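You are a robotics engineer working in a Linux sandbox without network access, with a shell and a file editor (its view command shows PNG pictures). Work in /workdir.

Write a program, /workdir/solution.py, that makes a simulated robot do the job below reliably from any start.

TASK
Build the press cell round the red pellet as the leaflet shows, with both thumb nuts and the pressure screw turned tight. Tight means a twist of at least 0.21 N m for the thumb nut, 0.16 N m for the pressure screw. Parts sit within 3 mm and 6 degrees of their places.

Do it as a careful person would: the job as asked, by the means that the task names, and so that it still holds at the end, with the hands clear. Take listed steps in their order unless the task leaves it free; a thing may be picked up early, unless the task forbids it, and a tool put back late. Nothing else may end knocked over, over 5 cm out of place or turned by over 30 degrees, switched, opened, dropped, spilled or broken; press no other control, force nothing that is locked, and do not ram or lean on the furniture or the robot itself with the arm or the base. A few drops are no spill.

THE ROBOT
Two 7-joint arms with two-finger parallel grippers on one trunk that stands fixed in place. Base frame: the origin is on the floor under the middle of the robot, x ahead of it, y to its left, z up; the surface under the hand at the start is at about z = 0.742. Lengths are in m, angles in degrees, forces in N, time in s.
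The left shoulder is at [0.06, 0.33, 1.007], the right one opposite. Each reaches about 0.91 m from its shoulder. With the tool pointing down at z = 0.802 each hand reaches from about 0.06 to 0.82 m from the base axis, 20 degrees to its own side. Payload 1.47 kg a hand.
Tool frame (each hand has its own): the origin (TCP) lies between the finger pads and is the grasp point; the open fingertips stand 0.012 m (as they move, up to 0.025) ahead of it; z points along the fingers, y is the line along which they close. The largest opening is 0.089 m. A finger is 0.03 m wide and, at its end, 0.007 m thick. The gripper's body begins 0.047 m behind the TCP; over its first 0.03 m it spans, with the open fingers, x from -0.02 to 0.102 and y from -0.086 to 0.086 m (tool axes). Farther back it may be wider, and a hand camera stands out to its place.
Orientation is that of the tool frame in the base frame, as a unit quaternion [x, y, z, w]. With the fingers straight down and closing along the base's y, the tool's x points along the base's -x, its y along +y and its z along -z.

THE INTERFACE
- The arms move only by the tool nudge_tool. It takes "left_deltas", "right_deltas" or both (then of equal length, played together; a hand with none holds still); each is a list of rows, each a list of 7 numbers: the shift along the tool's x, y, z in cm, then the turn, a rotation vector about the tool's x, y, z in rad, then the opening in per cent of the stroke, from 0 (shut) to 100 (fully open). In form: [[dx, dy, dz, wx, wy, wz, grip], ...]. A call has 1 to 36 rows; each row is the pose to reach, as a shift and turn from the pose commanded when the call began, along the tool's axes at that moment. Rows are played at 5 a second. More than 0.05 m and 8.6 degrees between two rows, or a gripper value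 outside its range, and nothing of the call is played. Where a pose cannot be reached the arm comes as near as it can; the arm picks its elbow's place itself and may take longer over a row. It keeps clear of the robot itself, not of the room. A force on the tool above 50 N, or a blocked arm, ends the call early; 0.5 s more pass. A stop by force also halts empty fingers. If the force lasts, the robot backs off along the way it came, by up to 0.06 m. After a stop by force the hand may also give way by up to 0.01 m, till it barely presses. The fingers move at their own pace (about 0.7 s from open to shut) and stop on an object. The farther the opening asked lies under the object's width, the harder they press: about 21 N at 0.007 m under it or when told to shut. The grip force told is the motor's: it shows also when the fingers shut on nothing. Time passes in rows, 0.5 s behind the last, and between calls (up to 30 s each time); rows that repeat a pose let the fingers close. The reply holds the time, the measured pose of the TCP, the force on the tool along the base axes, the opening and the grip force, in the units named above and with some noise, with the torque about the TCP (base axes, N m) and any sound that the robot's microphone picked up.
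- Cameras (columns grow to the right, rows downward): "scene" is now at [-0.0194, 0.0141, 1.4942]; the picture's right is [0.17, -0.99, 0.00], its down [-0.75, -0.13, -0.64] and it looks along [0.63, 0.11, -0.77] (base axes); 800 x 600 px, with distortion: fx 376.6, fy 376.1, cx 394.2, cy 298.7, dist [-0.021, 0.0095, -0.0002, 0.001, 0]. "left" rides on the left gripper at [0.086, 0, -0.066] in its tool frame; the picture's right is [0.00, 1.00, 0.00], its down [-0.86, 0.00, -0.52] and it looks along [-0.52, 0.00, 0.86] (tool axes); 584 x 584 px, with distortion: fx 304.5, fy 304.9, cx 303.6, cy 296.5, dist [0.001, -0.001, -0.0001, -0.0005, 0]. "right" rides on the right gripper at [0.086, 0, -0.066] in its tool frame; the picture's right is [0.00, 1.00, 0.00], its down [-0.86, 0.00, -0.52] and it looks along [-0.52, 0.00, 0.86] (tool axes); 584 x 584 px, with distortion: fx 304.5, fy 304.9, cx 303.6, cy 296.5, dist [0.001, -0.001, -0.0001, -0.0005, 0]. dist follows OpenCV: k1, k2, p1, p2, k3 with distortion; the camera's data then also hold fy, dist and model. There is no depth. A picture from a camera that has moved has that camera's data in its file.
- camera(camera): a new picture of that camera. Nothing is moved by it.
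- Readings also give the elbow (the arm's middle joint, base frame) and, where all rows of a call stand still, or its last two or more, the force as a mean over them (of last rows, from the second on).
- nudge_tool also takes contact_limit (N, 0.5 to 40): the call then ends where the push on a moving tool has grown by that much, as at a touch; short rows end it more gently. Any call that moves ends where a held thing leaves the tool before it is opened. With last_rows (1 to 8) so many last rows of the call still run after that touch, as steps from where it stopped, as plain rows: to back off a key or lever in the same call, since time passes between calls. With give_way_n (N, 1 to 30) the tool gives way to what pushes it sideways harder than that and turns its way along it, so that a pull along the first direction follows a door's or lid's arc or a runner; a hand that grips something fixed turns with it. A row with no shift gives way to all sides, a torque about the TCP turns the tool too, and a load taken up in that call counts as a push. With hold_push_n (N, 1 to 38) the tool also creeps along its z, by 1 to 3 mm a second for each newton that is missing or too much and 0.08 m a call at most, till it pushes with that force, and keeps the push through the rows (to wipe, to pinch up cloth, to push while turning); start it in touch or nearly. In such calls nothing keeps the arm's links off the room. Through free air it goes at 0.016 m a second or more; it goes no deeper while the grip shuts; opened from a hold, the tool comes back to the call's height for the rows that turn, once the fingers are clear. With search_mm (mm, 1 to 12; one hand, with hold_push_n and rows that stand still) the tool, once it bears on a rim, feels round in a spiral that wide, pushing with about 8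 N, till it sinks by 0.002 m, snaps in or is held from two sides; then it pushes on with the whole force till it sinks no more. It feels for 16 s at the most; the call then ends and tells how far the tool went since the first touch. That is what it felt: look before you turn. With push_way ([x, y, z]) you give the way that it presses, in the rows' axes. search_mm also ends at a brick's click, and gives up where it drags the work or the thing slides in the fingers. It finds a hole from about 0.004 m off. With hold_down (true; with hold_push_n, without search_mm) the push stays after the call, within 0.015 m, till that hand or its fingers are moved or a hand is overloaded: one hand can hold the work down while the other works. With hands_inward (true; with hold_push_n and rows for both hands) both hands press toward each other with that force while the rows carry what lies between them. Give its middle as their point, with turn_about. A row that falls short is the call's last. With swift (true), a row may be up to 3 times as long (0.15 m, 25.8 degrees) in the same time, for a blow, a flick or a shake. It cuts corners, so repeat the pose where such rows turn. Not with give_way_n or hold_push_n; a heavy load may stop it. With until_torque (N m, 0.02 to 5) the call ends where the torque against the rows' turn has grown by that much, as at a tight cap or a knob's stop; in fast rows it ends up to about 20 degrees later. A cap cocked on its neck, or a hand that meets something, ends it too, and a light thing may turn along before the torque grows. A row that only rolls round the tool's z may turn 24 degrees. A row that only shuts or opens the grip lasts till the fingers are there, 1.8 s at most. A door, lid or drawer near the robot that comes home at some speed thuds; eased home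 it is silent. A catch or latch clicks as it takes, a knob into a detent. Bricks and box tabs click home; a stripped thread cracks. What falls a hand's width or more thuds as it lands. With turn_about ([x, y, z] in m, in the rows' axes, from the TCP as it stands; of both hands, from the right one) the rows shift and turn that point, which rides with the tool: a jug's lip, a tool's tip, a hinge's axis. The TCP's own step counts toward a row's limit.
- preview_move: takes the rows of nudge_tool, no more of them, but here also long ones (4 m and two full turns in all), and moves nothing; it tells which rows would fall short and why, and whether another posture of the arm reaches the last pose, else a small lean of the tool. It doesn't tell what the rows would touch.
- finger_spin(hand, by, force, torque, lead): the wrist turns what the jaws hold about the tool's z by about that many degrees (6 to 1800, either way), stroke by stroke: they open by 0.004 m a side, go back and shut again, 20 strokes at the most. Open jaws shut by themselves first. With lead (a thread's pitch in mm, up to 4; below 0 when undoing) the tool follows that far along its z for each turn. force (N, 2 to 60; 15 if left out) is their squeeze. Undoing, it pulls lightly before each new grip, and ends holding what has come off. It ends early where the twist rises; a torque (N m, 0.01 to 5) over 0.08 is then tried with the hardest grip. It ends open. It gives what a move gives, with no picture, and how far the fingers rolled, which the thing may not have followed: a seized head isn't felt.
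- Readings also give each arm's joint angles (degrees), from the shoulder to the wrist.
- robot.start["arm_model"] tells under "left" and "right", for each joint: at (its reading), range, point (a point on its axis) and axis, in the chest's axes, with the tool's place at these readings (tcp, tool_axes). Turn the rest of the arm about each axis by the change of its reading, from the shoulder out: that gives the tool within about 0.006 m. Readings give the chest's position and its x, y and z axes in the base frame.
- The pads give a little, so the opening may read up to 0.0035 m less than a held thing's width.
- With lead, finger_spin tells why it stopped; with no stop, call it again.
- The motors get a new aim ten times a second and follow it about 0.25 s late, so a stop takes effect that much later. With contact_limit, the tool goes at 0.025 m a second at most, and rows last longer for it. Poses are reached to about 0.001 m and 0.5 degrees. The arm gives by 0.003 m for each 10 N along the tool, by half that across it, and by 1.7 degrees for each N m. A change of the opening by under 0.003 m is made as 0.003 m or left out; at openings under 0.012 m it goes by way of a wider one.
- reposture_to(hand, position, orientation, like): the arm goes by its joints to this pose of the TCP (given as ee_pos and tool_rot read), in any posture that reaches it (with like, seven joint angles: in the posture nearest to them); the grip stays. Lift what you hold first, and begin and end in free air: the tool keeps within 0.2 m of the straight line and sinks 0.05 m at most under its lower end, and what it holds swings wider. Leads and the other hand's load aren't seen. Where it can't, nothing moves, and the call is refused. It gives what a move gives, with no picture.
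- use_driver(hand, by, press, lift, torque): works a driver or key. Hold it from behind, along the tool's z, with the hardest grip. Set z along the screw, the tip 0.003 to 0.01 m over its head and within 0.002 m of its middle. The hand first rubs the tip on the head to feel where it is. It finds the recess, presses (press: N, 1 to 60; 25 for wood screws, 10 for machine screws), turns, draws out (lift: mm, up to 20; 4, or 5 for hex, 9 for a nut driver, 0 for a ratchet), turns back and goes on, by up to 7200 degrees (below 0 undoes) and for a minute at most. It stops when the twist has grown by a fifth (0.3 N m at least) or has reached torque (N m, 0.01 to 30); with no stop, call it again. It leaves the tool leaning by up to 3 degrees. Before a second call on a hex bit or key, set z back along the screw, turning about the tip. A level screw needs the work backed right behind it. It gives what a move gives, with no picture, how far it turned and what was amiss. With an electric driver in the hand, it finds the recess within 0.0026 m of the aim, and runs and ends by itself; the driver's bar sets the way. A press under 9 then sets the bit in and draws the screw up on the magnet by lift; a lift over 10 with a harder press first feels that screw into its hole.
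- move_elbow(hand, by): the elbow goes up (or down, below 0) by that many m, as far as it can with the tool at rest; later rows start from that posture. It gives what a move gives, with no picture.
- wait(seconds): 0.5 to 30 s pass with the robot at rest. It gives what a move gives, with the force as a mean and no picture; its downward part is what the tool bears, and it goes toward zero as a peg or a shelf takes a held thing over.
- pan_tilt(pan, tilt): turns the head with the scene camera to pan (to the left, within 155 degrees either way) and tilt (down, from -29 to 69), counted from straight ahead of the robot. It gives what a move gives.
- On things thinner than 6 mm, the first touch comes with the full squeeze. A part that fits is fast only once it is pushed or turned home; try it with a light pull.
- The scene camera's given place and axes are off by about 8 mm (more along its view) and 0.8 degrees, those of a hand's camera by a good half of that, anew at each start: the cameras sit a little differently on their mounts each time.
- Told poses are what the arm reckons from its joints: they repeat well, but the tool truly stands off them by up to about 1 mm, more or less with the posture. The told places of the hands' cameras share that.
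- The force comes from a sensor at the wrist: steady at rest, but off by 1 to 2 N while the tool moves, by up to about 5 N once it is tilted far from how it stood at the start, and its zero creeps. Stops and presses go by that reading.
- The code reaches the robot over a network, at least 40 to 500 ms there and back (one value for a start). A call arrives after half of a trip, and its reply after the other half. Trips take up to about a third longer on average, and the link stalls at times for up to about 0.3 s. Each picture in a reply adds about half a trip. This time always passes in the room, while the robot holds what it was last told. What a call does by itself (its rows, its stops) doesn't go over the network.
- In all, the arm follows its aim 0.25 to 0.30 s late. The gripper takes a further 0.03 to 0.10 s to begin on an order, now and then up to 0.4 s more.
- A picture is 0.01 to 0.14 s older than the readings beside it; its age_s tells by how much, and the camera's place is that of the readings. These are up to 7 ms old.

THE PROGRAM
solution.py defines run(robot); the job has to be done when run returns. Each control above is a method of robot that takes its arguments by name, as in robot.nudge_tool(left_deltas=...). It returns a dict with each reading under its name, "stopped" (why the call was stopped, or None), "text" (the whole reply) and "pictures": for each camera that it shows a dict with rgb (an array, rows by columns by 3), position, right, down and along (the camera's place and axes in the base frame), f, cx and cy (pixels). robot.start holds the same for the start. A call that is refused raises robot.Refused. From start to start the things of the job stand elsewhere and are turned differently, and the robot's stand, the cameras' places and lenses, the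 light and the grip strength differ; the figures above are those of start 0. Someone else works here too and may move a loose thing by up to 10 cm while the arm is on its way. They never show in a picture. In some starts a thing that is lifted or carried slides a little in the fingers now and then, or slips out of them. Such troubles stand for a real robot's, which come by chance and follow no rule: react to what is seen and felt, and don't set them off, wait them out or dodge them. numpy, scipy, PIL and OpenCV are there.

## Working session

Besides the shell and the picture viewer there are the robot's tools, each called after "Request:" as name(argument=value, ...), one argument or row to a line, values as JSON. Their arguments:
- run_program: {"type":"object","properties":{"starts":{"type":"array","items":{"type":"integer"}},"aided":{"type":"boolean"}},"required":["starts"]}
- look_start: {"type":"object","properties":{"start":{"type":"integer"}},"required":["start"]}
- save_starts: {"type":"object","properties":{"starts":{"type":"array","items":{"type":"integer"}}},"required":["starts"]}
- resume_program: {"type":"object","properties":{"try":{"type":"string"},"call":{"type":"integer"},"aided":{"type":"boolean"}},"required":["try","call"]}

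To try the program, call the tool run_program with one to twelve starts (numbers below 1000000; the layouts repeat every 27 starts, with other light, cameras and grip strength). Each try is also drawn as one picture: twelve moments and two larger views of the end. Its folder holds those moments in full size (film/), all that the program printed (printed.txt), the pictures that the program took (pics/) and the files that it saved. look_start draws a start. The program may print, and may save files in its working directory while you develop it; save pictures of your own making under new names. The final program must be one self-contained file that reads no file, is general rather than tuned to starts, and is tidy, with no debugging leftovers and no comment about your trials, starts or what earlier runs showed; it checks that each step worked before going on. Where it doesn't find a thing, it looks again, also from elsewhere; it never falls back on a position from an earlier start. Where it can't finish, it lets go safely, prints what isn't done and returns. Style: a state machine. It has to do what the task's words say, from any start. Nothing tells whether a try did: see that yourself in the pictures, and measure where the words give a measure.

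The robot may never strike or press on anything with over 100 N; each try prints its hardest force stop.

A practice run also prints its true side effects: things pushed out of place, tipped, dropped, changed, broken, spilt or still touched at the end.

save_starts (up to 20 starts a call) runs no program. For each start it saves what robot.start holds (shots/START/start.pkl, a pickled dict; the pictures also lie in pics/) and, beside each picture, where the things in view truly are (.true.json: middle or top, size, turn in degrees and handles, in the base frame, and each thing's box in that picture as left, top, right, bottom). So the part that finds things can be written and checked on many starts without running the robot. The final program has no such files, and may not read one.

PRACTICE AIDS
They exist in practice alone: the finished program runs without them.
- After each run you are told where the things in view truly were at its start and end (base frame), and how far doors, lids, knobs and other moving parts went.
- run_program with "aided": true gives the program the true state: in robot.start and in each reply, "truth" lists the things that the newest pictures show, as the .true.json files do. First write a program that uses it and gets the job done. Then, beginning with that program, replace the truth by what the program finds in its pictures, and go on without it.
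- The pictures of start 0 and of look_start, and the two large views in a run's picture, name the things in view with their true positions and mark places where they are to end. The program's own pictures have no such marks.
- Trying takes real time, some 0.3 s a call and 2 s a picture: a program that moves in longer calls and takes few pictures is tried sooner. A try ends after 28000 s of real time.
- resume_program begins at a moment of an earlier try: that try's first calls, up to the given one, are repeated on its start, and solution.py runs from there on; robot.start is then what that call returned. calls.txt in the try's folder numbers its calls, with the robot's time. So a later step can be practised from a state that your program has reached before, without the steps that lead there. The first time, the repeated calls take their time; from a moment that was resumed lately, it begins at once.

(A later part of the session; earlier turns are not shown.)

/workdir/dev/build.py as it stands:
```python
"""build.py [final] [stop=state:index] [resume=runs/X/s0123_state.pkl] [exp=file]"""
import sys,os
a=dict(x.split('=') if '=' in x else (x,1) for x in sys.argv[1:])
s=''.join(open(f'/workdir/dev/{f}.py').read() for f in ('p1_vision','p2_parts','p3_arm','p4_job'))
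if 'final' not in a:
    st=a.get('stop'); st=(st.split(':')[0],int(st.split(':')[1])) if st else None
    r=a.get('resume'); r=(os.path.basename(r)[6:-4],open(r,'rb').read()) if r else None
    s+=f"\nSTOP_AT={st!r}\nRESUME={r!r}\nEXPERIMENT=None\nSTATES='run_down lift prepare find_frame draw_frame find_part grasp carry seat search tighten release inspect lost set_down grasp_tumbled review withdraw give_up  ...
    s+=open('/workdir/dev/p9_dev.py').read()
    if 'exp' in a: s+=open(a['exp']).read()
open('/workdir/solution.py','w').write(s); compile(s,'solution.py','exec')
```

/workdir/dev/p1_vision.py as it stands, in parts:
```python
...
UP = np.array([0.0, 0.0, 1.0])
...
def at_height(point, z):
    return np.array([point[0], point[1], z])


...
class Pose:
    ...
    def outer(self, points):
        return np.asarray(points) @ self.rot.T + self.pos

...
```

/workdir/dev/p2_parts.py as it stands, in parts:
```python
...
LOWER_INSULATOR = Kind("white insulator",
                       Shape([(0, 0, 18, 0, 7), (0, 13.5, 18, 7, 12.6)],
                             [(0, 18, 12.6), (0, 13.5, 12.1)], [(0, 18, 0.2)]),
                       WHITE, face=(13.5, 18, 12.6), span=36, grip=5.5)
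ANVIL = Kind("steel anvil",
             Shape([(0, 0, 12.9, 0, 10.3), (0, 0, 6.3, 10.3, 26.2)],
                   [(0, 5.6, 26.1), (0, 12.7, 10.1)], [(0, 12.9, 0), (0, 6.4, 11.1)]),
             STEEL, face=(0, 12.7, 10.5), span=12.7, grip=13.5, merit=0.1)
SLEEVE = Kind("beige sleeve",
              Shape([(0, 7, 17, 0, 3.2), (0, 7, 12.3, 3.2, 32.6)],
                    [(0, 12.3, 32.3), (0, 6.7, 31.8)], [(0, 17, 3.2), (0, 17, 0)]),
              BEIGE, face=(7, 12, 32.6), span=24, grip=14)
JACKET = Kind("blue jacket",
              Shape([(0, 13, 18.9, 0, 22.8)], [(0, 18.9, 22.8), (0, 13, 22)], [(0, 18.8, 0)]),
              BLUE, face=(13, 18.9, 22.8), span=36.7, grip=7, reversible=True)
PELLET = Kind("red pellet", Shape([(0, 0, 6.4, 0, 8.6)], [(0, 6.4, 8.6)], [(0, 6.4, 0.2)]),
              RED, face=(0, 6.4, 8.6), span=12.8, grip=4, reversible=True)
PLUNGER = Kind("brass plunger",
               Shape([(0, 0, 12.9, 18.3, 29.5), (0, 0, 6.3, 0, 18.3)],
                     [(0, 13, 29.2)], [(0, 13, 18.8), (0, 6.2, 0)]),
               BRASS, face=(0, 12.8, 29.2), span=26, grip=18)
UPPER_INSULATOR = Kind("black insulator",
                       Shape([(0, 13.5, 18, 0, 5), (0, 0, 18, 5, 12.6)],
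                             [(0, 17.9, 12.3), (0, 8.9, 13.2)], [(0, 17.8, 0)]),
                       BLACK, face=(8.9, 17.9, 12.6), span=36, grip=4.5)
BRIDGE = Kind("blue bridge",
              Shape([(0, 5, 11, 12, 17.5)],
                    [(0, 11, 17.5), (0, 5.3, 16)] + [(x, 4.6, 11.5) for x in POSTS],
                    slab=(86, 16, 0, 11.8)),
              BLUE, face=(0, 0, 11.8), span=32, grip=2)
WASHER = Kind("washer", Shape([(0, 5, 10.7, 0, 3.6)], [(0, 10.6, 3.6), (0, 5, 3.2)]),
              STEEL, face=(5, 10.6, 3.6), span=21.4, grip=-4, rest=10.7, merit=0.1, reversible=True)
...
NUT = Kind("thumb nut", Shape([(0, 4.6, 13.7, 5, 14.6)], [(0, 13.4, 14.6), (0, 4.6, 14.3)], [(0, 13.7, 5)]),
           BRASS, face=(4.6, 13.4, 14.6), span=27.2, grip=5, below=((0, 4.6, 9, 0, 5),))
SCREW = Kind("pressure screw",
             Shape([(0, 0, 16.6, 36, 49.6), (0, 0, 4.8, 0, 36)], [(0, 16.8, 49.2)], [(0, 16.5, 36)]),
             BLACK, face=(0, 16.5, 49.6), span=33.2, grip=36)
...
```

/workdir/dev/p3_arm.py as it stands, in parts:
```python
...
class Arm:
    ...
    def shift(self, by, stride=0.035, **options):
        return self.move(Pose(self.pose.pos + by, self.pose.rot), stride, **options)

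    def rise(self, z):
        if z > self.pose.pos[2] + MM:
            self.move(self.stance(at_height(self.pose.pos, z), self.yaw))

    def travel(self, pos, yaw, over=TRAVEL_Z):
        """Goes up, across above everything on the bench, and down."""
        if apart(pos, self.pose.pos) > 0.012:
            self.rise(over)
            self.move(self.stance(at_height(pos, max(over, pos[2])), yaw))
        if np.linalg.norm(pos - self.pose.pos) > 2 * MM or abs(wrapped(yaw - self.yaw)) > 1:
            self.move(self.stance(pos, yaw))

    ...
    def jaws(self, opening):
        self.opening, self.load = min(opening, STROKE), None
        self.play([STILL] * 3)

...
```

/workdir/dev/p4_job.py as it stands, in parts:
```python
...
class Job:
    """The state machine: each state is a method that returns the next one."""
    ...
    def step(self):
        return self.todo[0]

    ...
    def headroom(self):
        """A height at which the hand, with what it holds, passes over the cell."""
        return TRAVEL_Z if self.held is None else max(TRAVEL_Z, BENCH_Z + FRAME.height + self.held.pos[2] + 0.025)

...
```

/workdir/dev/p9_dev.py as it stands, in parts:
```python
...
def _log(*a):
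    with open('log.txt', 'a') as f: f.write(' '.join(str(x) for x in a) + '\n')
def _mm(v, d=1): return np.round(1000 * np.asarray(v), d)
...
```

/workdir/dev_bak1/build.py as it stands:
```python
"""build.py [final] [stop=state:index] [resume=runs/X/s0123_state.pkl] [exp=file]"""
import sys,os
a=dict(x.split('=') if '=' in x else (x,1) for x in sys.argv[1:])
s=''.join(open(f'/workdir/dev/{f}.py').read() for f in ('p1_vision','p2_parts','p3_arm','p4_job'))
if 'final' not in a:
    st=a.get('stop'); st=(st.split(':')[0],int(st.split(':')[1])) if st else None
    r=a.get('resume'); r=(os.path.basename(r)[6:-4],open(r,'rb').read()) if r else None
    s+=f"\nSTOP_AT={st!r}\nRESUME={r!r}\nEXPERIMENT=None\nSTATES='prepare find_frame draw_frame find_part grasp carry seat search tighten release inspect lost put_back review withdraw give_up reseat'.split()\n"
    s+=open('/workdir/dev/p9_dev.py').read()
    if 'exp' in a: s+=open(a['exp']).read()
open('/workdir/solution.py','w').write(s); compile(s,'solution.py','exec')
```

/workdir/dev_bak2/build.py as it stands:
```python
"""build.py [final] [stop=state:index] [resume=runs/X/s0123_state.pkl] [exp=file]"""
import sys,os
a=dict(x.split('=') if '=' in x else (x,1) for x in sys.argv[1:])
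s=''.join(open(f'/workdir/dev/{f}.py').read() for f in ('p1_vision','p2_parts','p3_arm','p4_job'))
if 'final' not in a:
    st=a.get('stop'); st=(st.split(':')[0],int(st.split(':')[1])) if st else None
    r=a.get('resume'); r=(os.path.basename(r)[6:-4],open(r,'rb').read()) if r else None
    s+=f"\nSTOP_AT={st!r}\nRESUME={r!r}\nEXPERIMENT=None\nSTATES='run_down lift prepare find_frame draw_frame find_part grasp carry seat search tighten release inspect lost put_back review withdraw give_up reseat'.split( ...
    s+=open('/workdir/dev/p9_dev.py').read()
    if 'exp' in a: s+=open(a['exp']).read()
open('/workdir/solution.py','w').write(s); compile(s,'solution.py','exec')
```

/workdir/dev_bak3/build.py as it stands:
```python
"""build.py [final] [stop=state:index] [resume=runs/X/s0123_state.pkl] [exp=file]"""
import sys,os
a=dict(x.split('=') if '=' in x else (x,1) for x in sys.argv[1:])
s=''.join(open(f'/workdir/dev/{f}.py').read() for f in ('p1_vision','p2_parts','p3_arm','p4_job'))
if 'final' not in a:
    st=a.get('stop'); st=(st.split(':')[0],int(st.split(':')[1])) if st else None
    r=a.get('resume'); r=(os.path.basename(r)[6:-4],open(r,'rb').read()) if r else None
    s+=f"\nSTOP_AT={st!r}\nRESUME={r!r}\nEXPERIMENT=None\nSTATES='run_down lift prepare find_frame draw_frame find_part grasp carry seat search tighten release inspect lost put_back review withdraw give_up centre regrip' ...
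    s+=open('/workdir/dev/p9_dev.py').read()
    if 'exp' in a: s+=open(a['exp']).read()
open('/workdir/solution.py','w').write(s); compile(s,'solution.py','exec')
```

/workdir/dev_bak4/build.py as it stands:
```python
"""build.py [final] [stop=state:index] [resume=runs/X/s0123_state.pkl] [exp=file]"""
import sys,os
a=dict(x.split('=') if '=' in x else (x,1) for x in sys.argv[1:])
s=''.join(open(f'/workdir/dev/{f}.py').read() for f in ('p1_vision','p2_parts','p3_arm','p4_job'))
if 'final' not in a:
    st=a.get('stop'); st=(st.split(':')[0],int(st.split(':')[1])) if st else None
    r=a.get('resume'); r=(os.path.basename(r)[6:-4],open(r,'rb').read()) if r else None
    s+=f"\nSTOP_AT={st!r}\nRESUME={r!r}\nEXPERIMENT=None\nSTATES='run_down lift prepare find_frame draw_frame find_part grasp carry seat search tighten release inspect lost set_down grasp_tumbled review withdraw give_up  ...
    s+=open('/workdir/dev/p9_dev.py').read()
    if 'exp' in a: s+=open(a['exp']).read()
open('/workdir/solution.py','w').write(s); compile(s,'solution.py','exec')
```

Request:
run_program(
  starts=[104,105,106,107,108,109,110,111,112,113,114,115],
)

```text
start 104: the program ran to its end; ended at 1200 s after 525 calls; force stops 0; side effects: none; picture: runs/029_start104/film.png
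truly, at the start (base frame, m): press cell frame middle [0.629, -0.011, 0.809], turned -9.0 degrees; white insulator middle [0.619, 0.245, 0.753], turned -89.0 degrees; steel anvil middle [0.68, 0.308, 0.759], turned -89.0 degrees; beige sleeve middle [0.619, 0.183, 0.763], turned -89.0 degrees; blue jacket middle [0.742, 0.309, 0.758], turned -89.0 degrees; red pellet middle [0.681, 0.246, 0.751], turned -89.0 degrees; brass plunger middle [0.743, 0.185, 0.761], turned -89.0 degrees; black insulator middle [0.618, 0.307, 0.753], turned -89.0 degrees; blue bridge middle [0.755, -0.22, 0.755], turned -90.0 degrees; thick washer middle [0.693, -0.158, 0.755], turned -90.0 degrees; thick washer middle [0.693, -0.22, 0.755], turned -90.0 degrees; thumb nut middle [0.635, -0.158, 0.753], turned 90.0 degrees; thumb nut middle [0.635, -0.22, 0.753], turned 90.0 degrees; pressure screw middle [0.693, -0.282, 0.771], turned 90.0 degrees; grey piston tray middle [0.681, 0.246, 0.75], turned -89.0 degrees; white clamp tray middle [0.695, -0.22, 0.753], turned -90.0 degrees
truly, at the end (base frame, m): press cell frame middle [0.5, -0.008, 0.809], turned -8.0 degrees; white insulator middle [0.501, -0.008, 0.761], turned -147.0 degrees; beige sleeve middle [0.501, -0.008, 0.792], turned -131.0 degrees; blue jacket middle [0.501, -0.008, 0.791], turned -145.0 degrees; black insulator middle [0.5, -0.008, 0.832], turned -143.0 degrees; blue bridge middle [0.501, -0.008, 0.857], turned -8.0 degrees; thick washer middle [0.569, -0.017, 0.862], turned -120.0 degrees; thumb nut middle [0.569, -0.017, 0.871], turned 100.0 degrees; thumb nut middle [0.431, 0.001, 0.871], turned 52.0 degrees; pressure screw middle [0.501, -0.008, 0.865], turned 146.0 degrees; towel middle [0.625,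 0.582, 0.759], its own corners [[0.586, 0.51, 0.743], [0.549, 0.605, 0.743], [0.596, 0.728, 0.743], [0.759, 0.551, 0.743]], 34% lying open; grey piston tray middle [0.681, 0.246, 0.75], turned -89.0 degrees; white clamp tray middle [0.695, -0.221, 0.753], turned -90.0 degrees; blue lab t-shirt middle [0.536, -0.771, 0.781], its own corners (two of the hem, then the upper outer ends) [[0.672, -0.815, 0.742], [0.535, -0.789, 0.741], [0.622, -0.694, 0.743], [0.605, -0.85, 0.741]], the middle of its top edge [0.396, -0.762, 0.749], 13% lying open

start 105: the program ran to its end; ended at 1208 s after 511 calls; force stops 0; side effects: none; picture: runs/029_start105/film.png
truly, at the start (base frame, m): press cell frame middle [0.581, 0.004, 0.809], turned -100.0 degrees; white insulator middle [0.585, 0.27, 0.753], turned -96.0 degrees; steel anvil middle [0.653, 0.325, 0.759], turned -96.0 degrees; beige sleeve middle [0.578, 0.208, 0.763], turned -96.0 degrees; blue jacket middle [0.715, 0.318, 0.758], turned -96.0 degrees; red pellet middle [0.646, 0.263, 0.751], turned -96.0 degrees; brass plunger middle [0.701, 0.195, 0.761], turned -96.0 degrees; black insulator middle [0.592, 0.331, 0.753], turned -96.0 degrees; blue bridge middle [0.697, -0.213, 0.755], turned -88.0 degrees; thick washer middle [0.633, -0.153, 0.755], turned -88.0 degrees; thick washer middle [0.635, -0.215, 0.755], turned -88.0 degrees; thumb nut middle [0.575, -0.155, 0.753], turned 92.0 degrees; thumb nut middle [0.577, -0.217, 0.753], turned 92.0 degrees; pressure screw middle [0.638, -0.277, 0.771], turned 92.0 degrees; white clamp tray middle [0.637, -0.215, 0.753], turned -88.0 degrees; grey piston tray middle [0.646, 0.263, 0.75], turned -96.0 degrees
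truly, at the end (base frame, m): press cell frame middle [0.487, 0.011, 0.809], turned -166.0 degrees; white insulator middle [0.488, 0.011, 0.761], turned -123.0 degrees; beige sleeve middle [0.488, 0.011, 0.792], turned -127.0 degrees; blue jacket middle [0.488, 0.012, 0.791], turned -127.0 degrees; black insulator middle [0.488, 0.011, 0.832], turned -136.0 degrees; blue bridge middle [0.488, 0.011, 0.857], turned -166.0 degrees; thumb nut middle [0.42, -0.006, 0.871], turned 115.0 degrees; thumb nut middle [0.555, 0.028, 0.871], turned 36.0 degrees; pressure screw middle [0.488, 0.011, 0.865], turned 136.0 degrees; towel middle [0.575, 0.582, 0.759], its own corners [[0.536, 0.51, 0.743], [0.499, 0.605, 0.743], [0.546, 0.728, 0.743], [0.709, 0.551, 0.743]], 34% lying open; grey piston tray middle [0.646, 0.263, 0.75], turned -96.0 degrees; white clamp tray middle [0.637, -0.215, 0.753], turned -88.0 degrees; blue lab t-shirt middle [0.486, -0.771, 0.781], its own corners (two of the hem, then the upper outer ends) [[0.622, -0.815, 0.742], [0.485, -0.789, 0.741], [0.572, -0.694, 0.743], [0.555, -0.85, 0.741]], the middle of its top edge [0.346, -0.762, 0.749], 13% lying open

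start 106: the program ran to its end; ended at 1240 s after 523 calls; force stops 0; side effects: none; picture: runs/029_start106/film.png
truly, at the start (base frame, m): press cell frame middle [0.579, 0.117, 0.809], turned -78.0 degrees; white insulator middle [0.591, 0.355, 0.753], turned -92.0 degrees; steel anvil middle [0.655, 0.415, 0.759], turned -92.0 degrees; beige sleeve middle [0.588, 0.293, 0.763], turned -92.0 degrees; blue jacket middle [0.717, 0.413, 0.758], turned -92.0 degrees; red pellet middle [0.652, 0.353, 0.751], turned -92.0 degrees; brass plunger middle [0.712, 0.289, 0.761], turned -92.0 degrees; black insulator middle [0.593, 0.417, 0.753], turned -92.0 degrees; blue bridge middle [0.713, -0.127, 0.755], turned -91.0 degrees; thick washer middle [0.652, -0.064, 0.755], turned -91.0 degrees; thick washer middle [0.651, -0.126, 0.755], turned -91.0 degrees; thumb nut middle [0.594, -0.063, 0.753], turned 89.0 degrees; thumb nut middle [0.593, -0.125, 0.753], turned 89.0 degrees; pressure screw middle [0.65, -0.188, 0.771], turned 89.0 degrees; grey piston tray middle [0.652, 0.353, 0.75], turned -92.0 degrees; white clamp tray middle [0.653, -0.126, 0.753], turned -91.0 degrees
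truly, at the end (base frame, m): press cell frame middle [0.488, 0.048, 0.809], turned 32.0 degrees; white insulator middle [0.488, 0.048, 0.761], turned -107.0 degrees; beige sleeve middle [0.488, 0.048, 0.792], turned -105.0 degrees; blue jacket middle [0.489, 0.048, 0.791], turned -114.0 degrees; black insulator middle [0.488, 0.048, 0.832], turned -134.0 degrees; blue bridge middle [0.489, 0.048, 0.857], turned -148.0 degrees; thick washer middle [0.548, 0.086, 0.862], turned 83.0 degrees; thumb nut middle [0.429, 0.011, 0.871], turned 112.0 degrees; thumb nut middle [0.547, 0.085, 0.871], turned 44.0 degrees; pressure screw middle [0.489, 0.048, 0.865], turned 118.0 degrees; blue lab t-shirt middle [0.485, -0.671, 0.781], its own corners (two of the hem, then the upper outer ends) [[0.621, -0.715, 0.742], [0.485, -0.689, 0.741], [0.571, -0.594, 0.743], [0.555, -0.75, 0.741]], the middle of its top edge [0.345, -0.662, 0.749], 13% lying open; grey piston tray middle [0.652, 0.353, 0.75], turned -92.0 degrees; towel middle [0.575, 0.682, 0.759], its own corners [[0.536, 0.609, 0.743], [0.499, 0.705, 0.743], [0.546, 0.828, 0.743], [0.709, 0.651, 0.743]], 34% lying open; white clamp tray middle [0.653, -0.126, 0.753], turned -91.0 degrees

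start 107: the program ran to its end; ended at 1295 s after 523 calls; force stops 0; side effects: none; picture: runs/029_start107/film.png
truly, at the start (base frame, m): press cell frame middle [0.665, 0.016, 0.809], turned 30.0 degrees; white insulator middle [0.616, 0.245, 0.753], turned -89.0 degrees; steel anvil middle [0.677, 0.309, 0.759], turned -89.0 degrees; beige sleeve middle [0.618, 0.183, 0.763], turned -89.0 degrees; blue jacket middle [0.739, 0.31, 0.758], turned -89.0 degrees; red pellet middle [0.678, 0.247, 0.751], turned -89.0 degrees; brass plunger middle [0.742, 0.187, 0.761], turned -89.0 degrees; black insulator middle [0.615, 0.307, 0.753], turned -89.0 degrees; blue bridge middle [0.75, -0.224, 0.755], turned -86.0 degrees; thick washer middle [0.684, -0.167, 0.755], turned -86.0 degrees; thick washer middle [0.688, -0.228, 0.755], turned -86.0 degrees; thumb nut middle [0.626, -0.171, 0.753], turned 94.0 degrees; thumb nut middle [0.631, -0.233, 0.753], turned 94.0 degrees; pressure screw middle [0.693, -0.29, 0.771], turned 94.0 degrees; blue lab t-shirt middle [0.536, -0.771, 0.781], its own corners (two of the hem, then the upper outer ends) [[0.672, -0.815, 0.742], [0.535, -0.789, 0.741], [0.622, -0.694, 0.743], [0.605, -0.85, 0.741]], the middle of its top edge [0.396, -0.762, 0.749], 13% lying open; towel middle [0.625, 0.582, 0.759], its own corners [[0.586, 0.51, 0.743], [0.549, 0.605, 0.743], [0.596, 0.728, 0.743], [0.759, 0.551, 0.743]], 34% lying open
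truly, at the end (base frame, m): press cell frame middle [0.497, 0.002, 0.809], turned 3.0 degrees; white insulator middle [0.497, 0.002, 0.761], turned -133.0 degrees; beige sleeve middle [0.497, 0.003, 0.792], turned -117.0 degrees; blue jacket middle [0.497, 0.003, 0.791], turned -132.0 degrees; black insulator middle [0.497, 0.004, 0.832], turned -130.0 degrees; blue bridge middle [0.496, 0.003, 0.857], turned 3.0 degrees; thumb nut middle [0.427, -0.002, 0.871], turned 108.0 degrees; thumb nut middle [0.567, 0.006, 0.871], turned 138.0 degrees; pressure screw middle [0.496, 0.003, 0.865], turned 161.0 degrees; towel middle [0.625, 0.582, 0.759], its own corners [[0.586, 0.51, 0.743], [0.549, 0.605, 0.743], [0.596, 0.728, 0.743], [0.759, 0.551, 0.743]], 34% lying open; grey piston tray middle [0.678, 0.247, 0.75], turned -89.0 degrees; white clamp tray middle [0.69, -0.228, 0.753], turned -86.0 degrees; blue lab t-shirt middle [0.536, -0.771, 0.781], its own corners (two of the hem, then the upper outer ends) [[0.672, -0.815, 0.742], [0.535, -0.789, 0.741], [0.622, -0.694, 0.743], [0.605, -0.85, 0.741]], the middle of its top edge [0.396, -0.762, 0.749], 13% lying open

start 108: the program ran to its end; ended at 1230 s after 501 calls; force stops 0; side effects: none; picture: runs/029_start108/film.png
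truly, at the start (base frame, m): press cell frame middle [0.574, 0.082, 0.809], turned 172.0 degrees; white insulator middle [0.57, 0.315, 0.753], turned -88.0 degrees; steel anvil middle [0.63, 0.379, 0.759], turned -88.0 degrees; beige sleeve middle [0.572, 0.253, 0.763], turned -88.0 degrees; blue jacket middle [0.692, 0.381, 0.758], turned -88.0 degrees; red pellet middle [0.632, 0.317, 0.751], turned -88.0 degrees; brass plunger middle [0.696, 0.257, 0.761], turned -88.0 degrees; black insulator middle [0.568, 0.377, 0.753], turned -88.0 degrees; blue bridge middle [0.71, -0.175, 0.755], turned -91.0 degrees; thick washer middle [0.649, -0.112, 0.755], turned -91.0 degrees; thick washer middle [0.648, -0.174, 0.755], turned -91.0 degrees; thumb nut middle [0.591, -0.111, 0.753], turned 89.0 degrees; thumb nut middle [0.59, -0.173, 0.753], turned 89.0 degrees; pressure screw middle [0.647, -0.236, 0.771], turned 89.0 degrees; grey piston tray middle [0.632, 0.317, 0.75], turned -88.0 degrees; white clamp tray middle [0.65, -0.174, 0.753], turned -91.0 degrees
truly, at the end (base frame, m): press cell frame middle [0.493, 0.04, 0.809], turned -154.0 degrees; white insulator middle [0.493, 0.04, 0.761], turned -112.0 degrees; beige sleeve middle [0.494, 0.04, 0.792], turned -102.0 degrees; blue jacket middle [0.494, 0.04, 0.791], turned -113.0 degrees; black insulator middle [0.493, 0.039, 0.832], turned -135.0 degrees; blue bridge middle [0.494, 0.04, 0.857], turned -154.0 degrees; thick washer middle [0.555, 0.07, 0.862], turned -115.0 degrees; thumb nut middle [0.556, 0.071, 0.871], turned 96.0 degrees; thumb nut middle [0.43, 0.009, 0.871], turned 48.0 degrees; pressure screw middle [0.494, 0.04, 0.865], turned 125.0 degrees; grey piston tray middle [0.632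, 0.317, 0.75], turned -88.0 degrees; towel middle [0.575, 0.632, 0.759], its own corners [[0.536, 0.559, 0.743], [0.499, 0.655, 0.743], [0.546, 0.778, 0.743], [0.709, 0.601, 0.743]], 34% lying open; blue lab t-shirt middle [0.485, -0.721, 0.781], its own corners (two of the hem, then the upper outer ends) [[0.621, -0.765, 0.742], [0.485, -0.739, 0.741], [0.571, -0.644, 0.743], [0.555, -0.8, 0.741]], the middle of its top edge [0.345, -0.712, 0.749], 13% lying open; white clamp tray middle [0.65, -0.174, 0.753], turned -91.0 degrees

start 109: the program ran to its end; ended at 1326 s after 537 calls; force stops 0; side effects: none; picture: runs/029_start109/film.png
truly, at the start (base frame, m): press cell frame middle [0.624, 0.031, 0.809], turned -149.0 degrees; white insulator middle [0.576, 0.32, 0.753], turned -92.0 degrees; steel anvil middle [0.64, 0.38, 0.759], turned -92.0 degrees; beige sleeve middle [0.574, 0.258, 0.763], turned -92.0 degrees; blue jacket middle [0.702, 0.378, 0.758], turned -92.0 degrees; red pellet middle [0.638, 0.318, 0.751], turned -92.0 degrees; brass plunger middle [0.698, 0.254, 0.761], turned -92.0 degrees; black insulator middle [0.578, 0.382, 0.753], turned -92.0 degrees; blue bridge middle [0.705, -0.17, 0.755], turned -90.0 degrees; thick washer middle [0.643, -0.108, 0.755], turned -90.0 degrees; thick washer middle [0.643, -0.17, 0.755], turned -90.0 degrees; thumb nut middle [0.585, -0.108, 0.753], turned 90.0 degrees; thumb nut middle [0.585, -0.17, 0.753], turned 90.0 degrees; pressure screw middle [0.643, -0.232, 0.771], turned 90.0 degrees; grey piston tray middle [0.638, 0.318, 0.75], turned -92.0 degrees; white clamp tray middle [0.645, -0.17, 0.753], turned -90.0 degrees
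truly, at the end (base frame, m): press cell frame middle [0.501, 0.013, 0.809], turned -170.0 degrees; white insulator middle [0.501, 0.013, 0.761], turned -129.0 degrees; beige sleeve middle [0.501, 0.013, 0.792], turned -124.0 degrees; blue jacket middle [0.5, 0.013, 0.791], turned -135.0 degrees; black insulator middle [0.501, 0.013, 0.832], turned -134.0 degrees; blue bridge middle [0.501, 0.013, 0.857], turned 10.0 degrees; thick washer middle [0.432, 0.001, 0.862], turned -113.0 degrees; thumb nut middle [0.432, 0.001, 0.871], turned 126.0 degrees; thumb nut middle [0.57, 0.025, 0.871], turned 36.0 degrees; pressure screw middle [0.501, 0.013, 0.865], turned 119.0 degrees; grey piston tray middle [0.638, 0.318, 0.75], turned -92.0 degrees; towel middle [0.575, 0.632, 0.759], its own corners [[0.536, 0.559, 0.743], [0.499, 0.655, 0.743], [0.546, 0.778, 0.743], [0.709, 0.601, 0.743]], 34% lying open; blue lab t-shirt middle [0.485, -0.721, 0.781], its own corners (two of the hem, then the upper outer ends) [[0.621, -0.765, 0.742], [0.485, -0.739, 0.741], [0.571, -0.644, 0.743], [0.555, -0.8, 0.741]], the middle of its top edge [0.345, -0.712, 0.749], 13% lying open; white clamp tray middle [0.645, -0.17, 0.753], turned -90.0 degrees

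start 110: the program ran to its end; ended at 1234 s after 512 calls; force stops 0; side effects: none; picture: runs/029_start110/film.png
truly, at the start (base frame, m): press cell frame middle [0.563, 0.029, 0.809], turned -2.0 degrees; white insulator middle [0.584, 0.31, 0.753], turned -85.0 degrees; steel anvil middle [0.64, 0.377, 0.759], turned -85.0 degrees; beige sleeve middle [0.589, 0.248, 0.763], turned -85.0 degrees; blue jacket middle [0.701, 0.383, 0.758], turned -85.0 degrees; red pellet middle [0.645, 0.316, 0.751], turned -85.0 degrees; brass plunger middle [0.713, 0.26, 0.761], turned -85.0 degrees; black insulator middle [0.578, 0.372, 0.753], turned -85.0 degrees; blue bridge middle [0.695, -0.16, 0.755], turned -91.0 degrees; thick washer middle [0.634, -0.097, 0.755], turned -91.0 degrees; thick washer middle [0.633, -0.159, 0.755], turned -91.0 degrees; thumb nut middle [0.576, -0.096, 0.753], turned 89.0 degrees; thumb nut middle [0.575, -0.158, 0.753], turned 89.0 degrees; pressure screw middle [0.632, -0.221, 0.771], turned 89.0 degrees; white clamp tray middle [0.635, -0.159, 0.753], turned -91.0 degrees; grey piston tray middle [0.645, 0.316, 0.75], turned -85.0 degrees
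truly, at the end (base frame, m): press cell frame middle [0.498, 0.015, 0.809], turned 9.0 degrees; white insulator middle [0.498, 0.016, 0.761], turned -128.0 degrees; beige sleeve middle [0.498, 0.015, 0.792], turned -115.0 degrees; blue jacket middle [0.498, 0.015, 0.791], turned -129.0 degrees; black insulator middle [0.498, 0.016, 0.832], turned -121.0 degrees; blue bridge middle [0.498, 0.015, 0.857], turned 9.0 degrees; thick washer middle [0.429, 0.004, 0.862], turned -129.0 degrees; thumb nut middle [0.428, 0.005, 0.871], turned -68.0 degrees; thumb nut middle [0.567, 0.026, 0.871], turned 38.0 degrees; pressure screw middle [0.498, 0.015, 0.865], turned 117.0 degrees; grey piston tray middle [0.645, 0.316, 0.75], turned -85.0 degrees; towel middle [0.575, 0.632, 0.759], its own corners [[0.536, 0.56, 0.743], [0.499, 0.655, 0.743], [0.546, 0.778, 0.743], [0.709, 0.601, 0.743]], 34% lying open; blue lab t-shirt middle [0.486, -0.721, 0.781], its own corners (two of the hem, then the upper outer ends) [[0.622, -0.765, 0.742], [0.485, -0.739, 0.741], [0.572, -0.644, 0.743], [0.555, -0.8, 0.741]], the middle of its top edge [0.346, -0.712, 0.749], 13% lying open; white clamp tray middle [0.635, -0.159, 0.753], turned -91.0 degrees

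start 111: the program ran to its end; ended at 1247 s after 517 calls; force stops 0; side effects: none; picture: runs/029_start111/film.png
truly, at the start (base frame, m): press cell frame middle [0.57, 0.079, 0.809], turned -19.0 degrees; white insulator middle [0.587, 0.361, 0.753], turned -94.0 degrees; steel anvil middle [0.653, 0.418, 0.759], turned -94.0 degrees; beige sleeve middle [0.582, 0.299, 0.763], turned -94.0 degrees; blue jacket middle [0.715, 0.413, 0.758], turned -94.0 degrees; red pellet middle [0.648, 0.356, 0.751], turned -94.0 degrees; brass plunger middle [0.705, 0.289, 0.761], turned -94.0 degrees; black insulator middle [0.591, 0.423, 0.753], turned -94.0 degrees; blue bridge middle [0.705, -0.12, 0.755], turned -90.0 degrees; thick washer middle [0.643, -0.058, 0.755], turned -90.0 degrees; thick washer middle [0.643, -0.12, 0.755], turned -90.0 degrees; thumb nut middle [0.585, -0.058, 0.753], turned 90.0 degrees; thumb nut middle [0.585, -0.12, 0.753], turned 90.0 degrees; pressure screw middle [0.643, -0.182, 0.771], turned 90.0 degrees; grey piston tray middle [0.648, 0.356, 0.75], turned -94.0 degrees; white clamp tray middle [0.645, -0.12, 0.753], turned -90.0 degrees
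truly, at the end (base frame, m): press cell frame middle [0.493, 0.035, 0.809], turned 24.0 degrees; white insulator middle [0.493, 0.035, 0.761], turned -114.0 degrees; beige sleeve middle [0.493, 0.035, 0.792], turned -114.0 degrees; blue jacket middle [0.494, 0.036, 0.791], turned -125.0 degrees; black insulator middle [0.494, 0.035, 0.832], turned -139.0 degrees; blue bridge middle [0.493, 0.035, 0.857], turned -156.0 degrees; thick washer middle [0.43, 0.007, 0.862], turned 37.0 degrees; thumb nut middle [0.557, 0.064, 0.871], turned 119.0 degrees; thumb nut middle [0.429, 0.007, 0.871], turned 37.0 degrees; pressure screw middle [0.493, 0.035, 0.865], turned 120.0 degrees; blue lab t-shirt middle [0.485, -0.671, 0.781], its own corners (two of the hem, then the upper outer ends) [[0.621, -0.715, 0.742], [0.485, -0.689, 0.741], [0.571, -0.594, 0.743], [0.555, -0.75, 0.741]], the middle of its top edge [0.345, -0.662, 0.749], 13% lying open; grey piston tray middle [0.648, 0.356, 0.75], turned -94.0 degrees; towel middle [0.575, 0.682, 0.759], its own corners [[0.536, 0.609, 0.743], [0.499, 0.705, 0.743], [0.546, 0.828, 0.743], [0.709, 0.651, 0.743]], 34% lying open; white clamp tray middle [0.645, -0.12, 0.753], turned -90.0 degrees

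start 112: the program ran to its end; ended at 1216 s after 527 calls; force stops 0; side effects: none; picture: runs/029_start112/film.png
truly, at the start (base frame, m): press cell frame middle [0.632, 0.1, 0.809], turned -174.0 degrees; white insulator middle [0.624, 0.369, 0.753], turned -90.0 degrees; steel anvil middle [0.685, 0.431, 0.759], turned -90.0 degrees; beige sleeve middle [0.624, 0.307, 0.763], turned -90.0 degrees; blue jacket middle [0.747, 0.431, 0.758], turned -90.0 degrees; red pellet middle [0.686, 0.369, 0.751], turned -90.0 degrees; brass plunger middle [0.748, 0.307, 0.761], turned -90.0 degrees; black insulator middle [0.623, 0.431, 0.753], turned -90.0 degrees; blue bridge middle [0.75, -0.111, 0.755], turned -91.0 degrees; thick washer middle [0.689, -0.048, 0.755], turned -91.0 degrees; thick washer middle [0.688, -0.11, 0.755], turned -91.0 degrees; thumb nut middle [0.631, -0.047, 0.753], turned 89.0 degrees; thumb nut middle [0.63, -0.109, 0.753], turned 89.0 degrees; pressure screw middle [0.688, -0.172, 0.771], turned 89.0 degrees; white clamp tray middle [0.69, -0.11, 0.753], turned -91.0 degrees
truly, at the end (base frame, m): press cell frame middle [0.489, 0.047, 0.809], turned -148.0 degrees; white insulator middle [0.489, 0.046, 0.761], turned -107.0 degrees; beige sleeve middle [0.489, 0.047, 0.792], turned -106.0 degrees; blue jacket middle [0.489, 0.047, 0.791], turned -113.0 degrees; black insulator middle [0.489, 0.047, 0.832], turned -134.0 degrees; blue bridge middle [0.489, 0.046, 0.857], turned -148.0 degrees; thick washer middle [0.429, 0.01, 0.862], turned -112.0 degrees; thumb nut middle [0.429, 0.01, 0.871], turned 114.0 degrees; thumb nut middle [0.548, 0.084, 0.871], turned 43.0 degrees; pressure screw middle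 [0.489, 0.046, 0.865], turned 118.0 degrees; blue lab t-shirt middle [0.535, -0.671, 0.781], its own corners (two of the hem, then the upper outer ends) [[0.671, -0.715, 0.742], [0.535, -0.689, 0.741], [0.621, -0.594, 0.743], [0.605, -0.75, 0.741]], the middle of its top edge [0.395, -0.662, 0.749], 13% lying open; grey piston tray middle [0.686, 0.369, 0.75], turned -90.0 degrees; towel middle [0.625, 0.682, 0.759], its own corners [[0.586, 0.609, 0.743], [0.549, 0.705, 0.743], [0.596, 0.828, 0.743], [0.759, 0.651, 0.743]], 34% lying open

start 113: the program ran to its end; ended at 1327 s after 520 calls; force stops 0; side effects: none; picture: runs/029_start113/film.png
truly, at the start (base frame, m): press cell frame middle [0.648, 0.108, 0.809], turned 66.0 degrees; white insulator middle [0.566, 0.349, 0.753], turned -91.0 degrees; steel anvil middle [0.629, 0.41, 0.759], turned -91.0 degrees; beige sleeve middle [0.564, 0.287, 0.763], turned -91.0 degrees; blue jacket middle [0.691, 0.409, 0.758], turned -91.0 degrees; red pellet middle [0.628, 0.348, 0.751], turned -91.0 degrees; brass plunger middle [0.688, 0.285, 0.761], turned -91.0 degrees; black insulator middle [0.567, 0.411, 0.753], turned -91.0 degrees; blue bridge middle [0.702, -0.13, 0.755], turned -91.0 degrees; thick washer middle [0.641, -0.067, 0.755], turned -91.0 degrees; thick washer middle [0.64, -0.129, 0.755], turned -91.0 degrees; thumb nut middle [0.584, -0.065, 0.753], turned 89.0 degrees; thumb nut middle [0.582, -0.127, 0.753], turned 89.0 degrees; pressure screw middle [0.638, -0.191, 0.771], turned 89.0 degrees; white clamp tray middle [0.642, -0.129, 0.753], turned -91.0 degrees; grey piston tray middle [0.628, 0.348, 0.75], turned -91.0 degrees
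truly, at the end (base frame, m): press cell frame middle [0.49, 0.048, 0.809], turned 32.0 degrees; white insulator middle [0.491, 0.048, 0.761], turned -106.0 degrees; beige sleeve middle [0.49, 0.048, 0.792], turned -103.0 degrees; blue jacket middle [0.491, 0.047, 0.791], turned -113.0 degrees; black insulator middle [0.491, 0.048, 0.832], turned -134.0 degrees; blue bridge middle [0.491, 0.047, 0.857], turned -148.0 degrees; thick washer middle [0.432, 0.01, 0.862], turned -109.0 degrees; thumb nut middle [0.431, 0.01, 0.871], turned 111.0 degrees; thumb nut middle [0.549, 0.085, 0.871], turned 46.0 degrees; pressure screw middle [0.491, 0.047, 0.865], turned 120.0 degrees; grey piston tray middle [0.628, 0.348, 0.75], turned -91.0 degrees; blue lab t-shirt middle [0.486, -0.671, 0.781], its own corners (two of the hem, then the upper outer ends) [[0.622, -0.715, 0.742], [0.485, -0.689, 0.741], [0.572, -0.594, 0.743], [0.555, -0.75, 0.741]], the middle of its top edge [0.346, -0.662, 0.749], 13% lying open; towel middle [0.575, 0.682, 0.759], its own corners [[0.536, 0.61, 0.743], [0.499, 0.705, 0.743], [0.546, 0.828, 0.743], [0.709, 0.651, 0.743]], 34% lying open; white clamp tray middle [0.642, -0.129, 0.753], turned -91.0 degrees

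start 114: the program ran to its end; ended at 1297 s after 555 calls; force stops 0; side effects: none; picture: runs/029_start114/film.png
truly, at the start (base frame, m): press cell frame middle [0.64, -0.038, 0.809], turned 72.0 degrees; white insulator middle [0.64, 0.201, 0.753], turned -92.0 degrees; steel anvil middle [0.704, 0.261, 0.759], turned -92.0 degrees; beige sleeve middle [0.638, 0.139, 0.763], turned -92.0 degrees; blue jacket middle [0.766, 0.259, 0.758], turned -92.0 degrees; red pellet middle [0.702, 0.199, 0.751], turned -92.0 degrees; brass plunger middle [0.762, 0.135, 0.761], turned -92.0 degrees; black insulator middle [0.642, 0.263, 0.753], turned -92.0 degrees; blue bridge middle [0.755, -0.266, 0.755], turned -84.0 degrees; thick washer middle [0.687, -0.211, 0.755], turned -84.0 degrees; thick washer middle [0.694, -0.272, 0.755], turned -84.0 degrees; thumb nut middle [0.629, -0.217, 0.753], turned 96.0 degrees; thumb nut middle [0.636, -0.279, 0.753], turned 96.0 degrees; pressure screw middle [0.7, -0.334, 0.771], turned 96.0 degrees; grey piston tray middle [0.702, 0.199, 0.75], turned -92.0 degrees; white clamp tray middle [0.696, -0.272, 0.753], turned -84.0 degrees
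truly, at the end (base frame, m): press cell frame middle [0.493, -0.024, 0.809], turned -18.0 degrees; white insulator middle [0.493, -0.024, 0.761], turned -59.0 degrees; beige sleeve middle [0.493, -0.023, 0.792], turned -57.0 degrees; blue jacket middle [0.492, -0.023, 0.791], turned -61.0 degrees; black insulator middle [0.493, -0.024, 0.832], turned -148.0 degrees; blue bridge middle [0.493, -0.023, 0.857], turned -18.0 degrees; thick washer middle [0.426, -0.002, 0.862], turned 13.0 degrees; thumb nut middle [0.426, -0.002, 0.871], turned 110.0 degrees; thumb nut middle [0.559, -0.046, 0.871], turned 41.0 degrees; pressure screw middle [0.493, -0.023, 0.865], turned 137.0 degrees; towel middle [0.625, 0.532, 0.759], its own corners [[0.586, 0.46, 0.743], [0.549, 0.555, 0.743], [0.596, 0.678, 0.743], [0.759, 0.501, 0.743]], 34% lying open; white clamp tray middle [0.696, -0.272, 0.753], turned -84.0 degrees; grey piston tray middle [0.702, 0.199, 0.75], turned -92.0 degrees

start 115: the program ran to its end; ended at 1180 s after 528 calls; force stops 0; side effects: none; picture: runs/029_start115/film.png
truly, at the start (base frame, m): press cell frame middle [0.632, 0.047, 0.809], turned -31.0 degrees; white insulator middle [0.583, 0.255, 0.753], turned -90.0 degrees; steel anvil middle [0.645, 0.317, 0.759], turned -90.0 degrees; beige sleeve middle [0.583, 0.193, 0.763], turned -90.0 degrees; blue jacket middle [0.707, 0.317, 0.758], turned -90.0 degrees; red pellet middle [0.645, 0.255, 0.751], turned -90.0 degrees; brass plunger middle [0.707, 0.193, 0.761], turned -90.0 degrees; black insulator middle [0.583, 0.317, 0.753], turned -90.0 degrees; blue bridge middle [0.704, -0.243, 0.755], turned -98.0 degrees; thick washer middle [0.651, -0.173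, 0.755], turned -98.0 degrees; thick washer middle [0.642, -0.234, 0.755], turned -98.0 degrees; thumb nut middle [0.593, -0.165, 0.753], turned 82.0 degrees; thumb nut middle [0.585, -0.226, 0.753], turned 82.0 degrees; pressure screw middle [0.634, -0.296, 0.771], turned 82.0 degrees; grey piston tray middle [0.645, 0.255, 0.75], turned -90.0 degrees; white clamp tray middle [0.644, -0.234, 0.753], turned -98.0 degrees
truly, at the end (base frame, m): press cell frame middle [0.495, 0.028, 0.809], turned 17.0 degrees; white insulator middle [0.495, 0.028, 0.761], turned -117.0 degrees; beige sleeve middle [0.495, 0.027, 0.792], turned -106.0 degrees; blue jacket middle [0.495, 0.027, 0.791], turned -119.0 degrees; black insulator middle [0.495, 0.028, 0.832], turned -124.0 degrees; blue bridge middle [0.496, 0.027, 0.857], turned -163.0 degrees; thumb nut middle [0.562, 0.048, 0.871], turned 108.0 degrees; thumb nut middle [0.428, 0.008, 0.871], turned 44.0 degrees; pressure screw middle [0.496, 0.027, 0.865], turned 156.0 degrees; towel middle [0.575, 0.582, 0.759], its own corners [[0.536, 0.51, 0.743], [0.499, 0.605, 0.743], [0.546, 0.728, 0.743], [0.709, 0.551, 0.743]], 34% lying open; grey piston tray middle [0.645, 0.255, 0.75], turned -90.0 degrees; white clamp tray middle [0.644, -0.234, 0.753], turned -98.0 degrees; blue lab t-shirt middle [0.486, -0.771, 0.781], its own corners (two of the hem, then the upper outer ends) [[0.622, -0.815, 0.742], [0.485, -0.789, 0.741], [0.572, -0.694, 0.743], [0.555, -0.85, 0.741]], the middle of its top edge [0.346, -0.762, 0.749], 13% lying open
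```

```bash
cd /workdir; python3 dev/summ.py 029 | cut -c1-230; cat runs/029_*/printed.txt
```

```text
== 029_start104 grip 27.9 twist [(7, 0.3), (6, 0.31), (4, 0.3)]
  h: insul 11.9 | anvil 20.6 | sleev 32.8 | jacke 36.9 | pelle 62.6 | plung 57.7 | insul 82.3 | bridg 106.1 | washe 123.0,121.9 | nut 129.2,129.4 | screw 103.6
  rep thumb nut {'FIND_PART': 3, 'GRASP': 3}
     HOLD blue jacket 45 was [-0.4 -0.  32. ] moved [-0.1  0.   4.3] lean -0.2->-0.2 score 0.73 true
   END 525 calls 133 pics t 1199.7 cpu 21
== 029_start105 grip 26.7 twist [(5, 0.28), (11, 0.27), (5, 0.22)]
  h: insul 12.2 | anvil 21.0 | sleev 46.1,33.0 | jacke 36.6 | pelle 63.7 | plung 58.9 | insul 82.0 | bridg 106.7 | washe 122.6,122.7 | nut 129.0,129.0 | screw 103.4
     HOLD black insulator 73 was [ 0.4  0.  28.8] moved [ 0.2 -0.   2.2] lean 0.0->0.0 score 0.76 true
     HOLD blue bridge 82 was [-0.  -0.  28.3] moved [-0.  -0.   2.1] lean -0.1->-0.4 score 0.86 true
     HOLD washer 90 was [ 0.2 -0.  20.6] moved [0.1 0.  1.3] lean -0.5->-0.5 score 0.50 true
   END 511 calls 131 pics t 1208.0 cpu 21
== 029_start106 grip 22.9 twist [(7, 0.27), (9, 0.32), (5, 0.3)]
  h: insul 11.9 | anvil 20.9 | sleev 46.0,32.7 | jacke 36.6 | pelle 64.3 | plung 57.7 | insul 82.4 | bridg 105.9 | washe 122.6,123.1 | nut 129.4,129.3 | screw 103.2
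  rep red pellet {'FIND_PART': 2, 'GRASP': 2}
   END 523 calls 134 pics t 1240.4 cpu 21
== 029_start107 grip 28.0 twist [(8, 0.33), (4, 0.29), (6, 0.26)]
  h: insul 11.9 | anvil 21.0 | sleev 32.7 | jacke 36.5 | pelle 63.3 | plung 57.8 | insul 82.5 | bridg 105.9 | washe 122.7,122.6 | nut 128.8,131.2,130.6 | screw 103.4
   END 523 calls 131 pics t 1295.2 cpu 21
== 029_start108 grip 27.9 twist [(11, 0.28), (10, 0.31), (5, 0.29)]
  h: insul 11.8 | anvil 20.7 | sleev 32.7 | jacke 36.4 | pelle 63.4 | plung 57.8 | insul 82.3 | bridg 106.2 | washe 121.7,122.0 | nut 129.6,129.0 | screw 103.5
     HOLD blue jacket 47 was [-0.1  0.  31.4] moved [-0.1 -0.   4.8] lean -0.3->-0.3 score 0.72 true
     HOLD black insulator 72 was [ 0.4  0.  28.8] moved [ 0.  -0.1  2.8] lean -0.1->-0.1 score 0.81 true
     HOLD blue bridge 80 was [-0.5  0.  26.5] moved [ 0.1 -0.1  1.6] lean 0.1->-0.4 score 0.79 true
   END 501 calls 130 pics t 1229.7 cpu 21
== 029_start109 grip 27.8 twist [(14, 0.33), (11, 0.32), (4, 0.3)]
  h: insul 11.7 | anvil 21.0 | sleev 32.6 | jacke 37.1 | pelle 62.7 | plung 57.4 | insul 82.7 | bridg 106.1 | washe 4x 131.9..121.9 | nut 128.9,129.3 | screw 103.9
   END 537 calls 132 pics t 1326.2 cpu 21
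== 029_start110 grip 27.4 twist [(6, 0.29), (11, 0.31), (4, 0.3)]
  h: insul 11.5 | anvil 21.8 | sleev 32.8 | jacke 36.9 | pelle 62.7 | plung 57.3 | insul 82.4 | bridg 106.2 | washe 121.9,121.5 | nut 129.4,129.2 | screw 104.2
     HOLD blue jacket 47 was [-0.1  0.  31.9] moved [-0.  -0.1  4.1] lean 0.2->0.2 score 0.72 true
     HOLD blue bridge 80 was [-0.1  0.  26.6] moved [-0.1  0.1  1.4] lean -0.0->0.3 score 0.79 true
     HOLD pressure screw 128 was [ 0.3 -0.  60.9] moved [ 0.1 -0.   1.9] lean 0.2->0.2 score 0.54 true
   END 512 calls 130 pics t 1234.3 cpu 21
== 029_start111 grip 27.7 twist [(5, 0.33), (12, 0.3), (5, 0.3)]
  h: insul 11.9 | anvil 20.7 | sleev 32.6 | jacke 36.7 | pelle 62.5 | plung 57.4 | insul 82.2 | bridg 133.5,134.0,106.0 | washe 121.8,122.1 | nut 129.3,129.4 | screw 103.5
     HOLD pressure screw 127 was [ 0.  -0.  60.7] moved [0.2 0.  1.6] lean -0.1->-0.1 score 0.35 true
   END 517 calls 132 pics t 1247.2 cpu 21
== 029_start112 grip 27.9 twist [(7, 0.31), (9, 0.31), (4, 0.32)]
  h: insul 11.6 | anvil 21.9 | sleev 4x 45.6..32.3 | jacke 36.6 | pelle 61.8 | plung 57.6 | insul 86.7,82.5 | bridg 124.6,106.0 | washe 122.7,123.1 | nut 129.2,128.8 | screw 103.5
     HOLD beige sleeve 35 was [-0.6  0.  39.3] moved [ 0.2 -0.1  2.1] lean -0.1->-0.1 score 0.67 true
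   END 527 calls 134 pics t 1215.9 cpu 21
== 029_start113 grip 27.9 twist [(9, 0.33), (8, 0.31), (5, 0.3)]
  h: insul 11.7 | anvil 20.9 | sleev 46.0,45.7,32.4 | jacke 36.6 | pelle 62.9 | plung 57.4 | insul 82.2 | bridg 105.8 | washe 122.3,122.7 | nut 128.7,129.0 | screw 103.5
   END 520 calls 132 pics t 1327.1 cpu 21
== 029_start114 grip 27.8 twist [(9, 0.35), (6, 0.28), (6, 0.27)]
  h: insul 11.9 | anvil 20.6 | sleev 46.1,32.4 | jacke 36.7 | pelle 63.1 | plung 56.8 | insul 82.4 | bridg 106.2 | washe 122.2,121.6 | nut 129.5,129.2 | screw 103.4
  rep blue jacket {'FIND_PART': 2, 'GRASP': 2, 'LIFT': 2}
  rep thumb nut {'FIND_PART': 3, 'GRASP': 3, 'LIFT': 3, 'CARRY': 3}
   | stopped in row 4 (left hand): the held thing left the tool; the commanded pose is now the measured one
   LOST blue jacket c172 t277
   | stopped in row 1 (right hand): the held thing left the tool; the commanded pose is now the measured one
   LOST thumb nut c464 t895
   END 555 calls 140 pics t 1297.3 cpu 44
== 029_start115 grip 27.7 twist [(6, 0.32), (11, 0.3), (4, 0.3)]
  h: insul 12.0 | anvil 20.7 | sleev 32.7 | jacke 36.5 | pelle 62.7 | plung 57.4 | insul 82.1 | bridg 126.4,105.9 | washe 122.4,122.3 | nut 132.1,129.4,129.6 | screw 103.6
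     HOLD red pellet 53 was [ 0.4 -0.  28.9] moved [0.1 0.  1.3] lean -0.1->-0.1 score 0.48 true
   END 528 calls 131 pics t 1180.2 cpu 21
```

```bash
cd /workdir; cat > dev/e_force2.py <<'E'

_carry = Job.carry
_rng = None; _drops = Counter()
PDROP = {LOWER_INSULATOR: .4, ANVIL: .4, SLEEVE: .5, JACKET: .25, PELLET: .4, PLUNGER: .35, UPPER_INSULATOR: .4, BRIDGE: .5, WASHER: .25, NUT: .2, SCREW: .7}
def carry(s):
    global _rng
    if _rng is None: _rng = np.random.default_rng(int(abs(s.robot.start['left_ee_pos'][0]) * 1e4) + int(abs(s.robot.start['right_ee_pos'][1]) * 1e8))
    kind, arm = s.step.kind, s.arm
    if not _drops[len(s.todo)] and arm.pose.pos[2] < 0.86 and s.aim is None:
        _drops[len(s.todo)] += 1
        if _rng.random() < PDROP[kind]:
            u = _rng.random(); h = _rng.uniform(0.0, 0.12); f = 0
            if u < 0.65: arm.shift((h + 0.002) * UP)
            else:
                over = s.headroom(); arm.rise(over); f = min(1, _rng.uniform(0.1, 1.2))
                to = arm.pose.pos + f * at_height(s.frame.outer([s.step.x, 0, 0]) - arm.pose.pos, 0)
                arm.travel(to, arm.yaw, over)
            arm.jaws(kind.span + 0.004)
            _log('FORCED drop', kind.name, 'z', _mm(arm.pose.pos, 0), 'frac %.2f' % f)
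            raise Slipped
    return _carry(s)
Job.carry = carry
E
python3 dev/build.py exp=dev/e_force2.py
```

```text
(no output)
```

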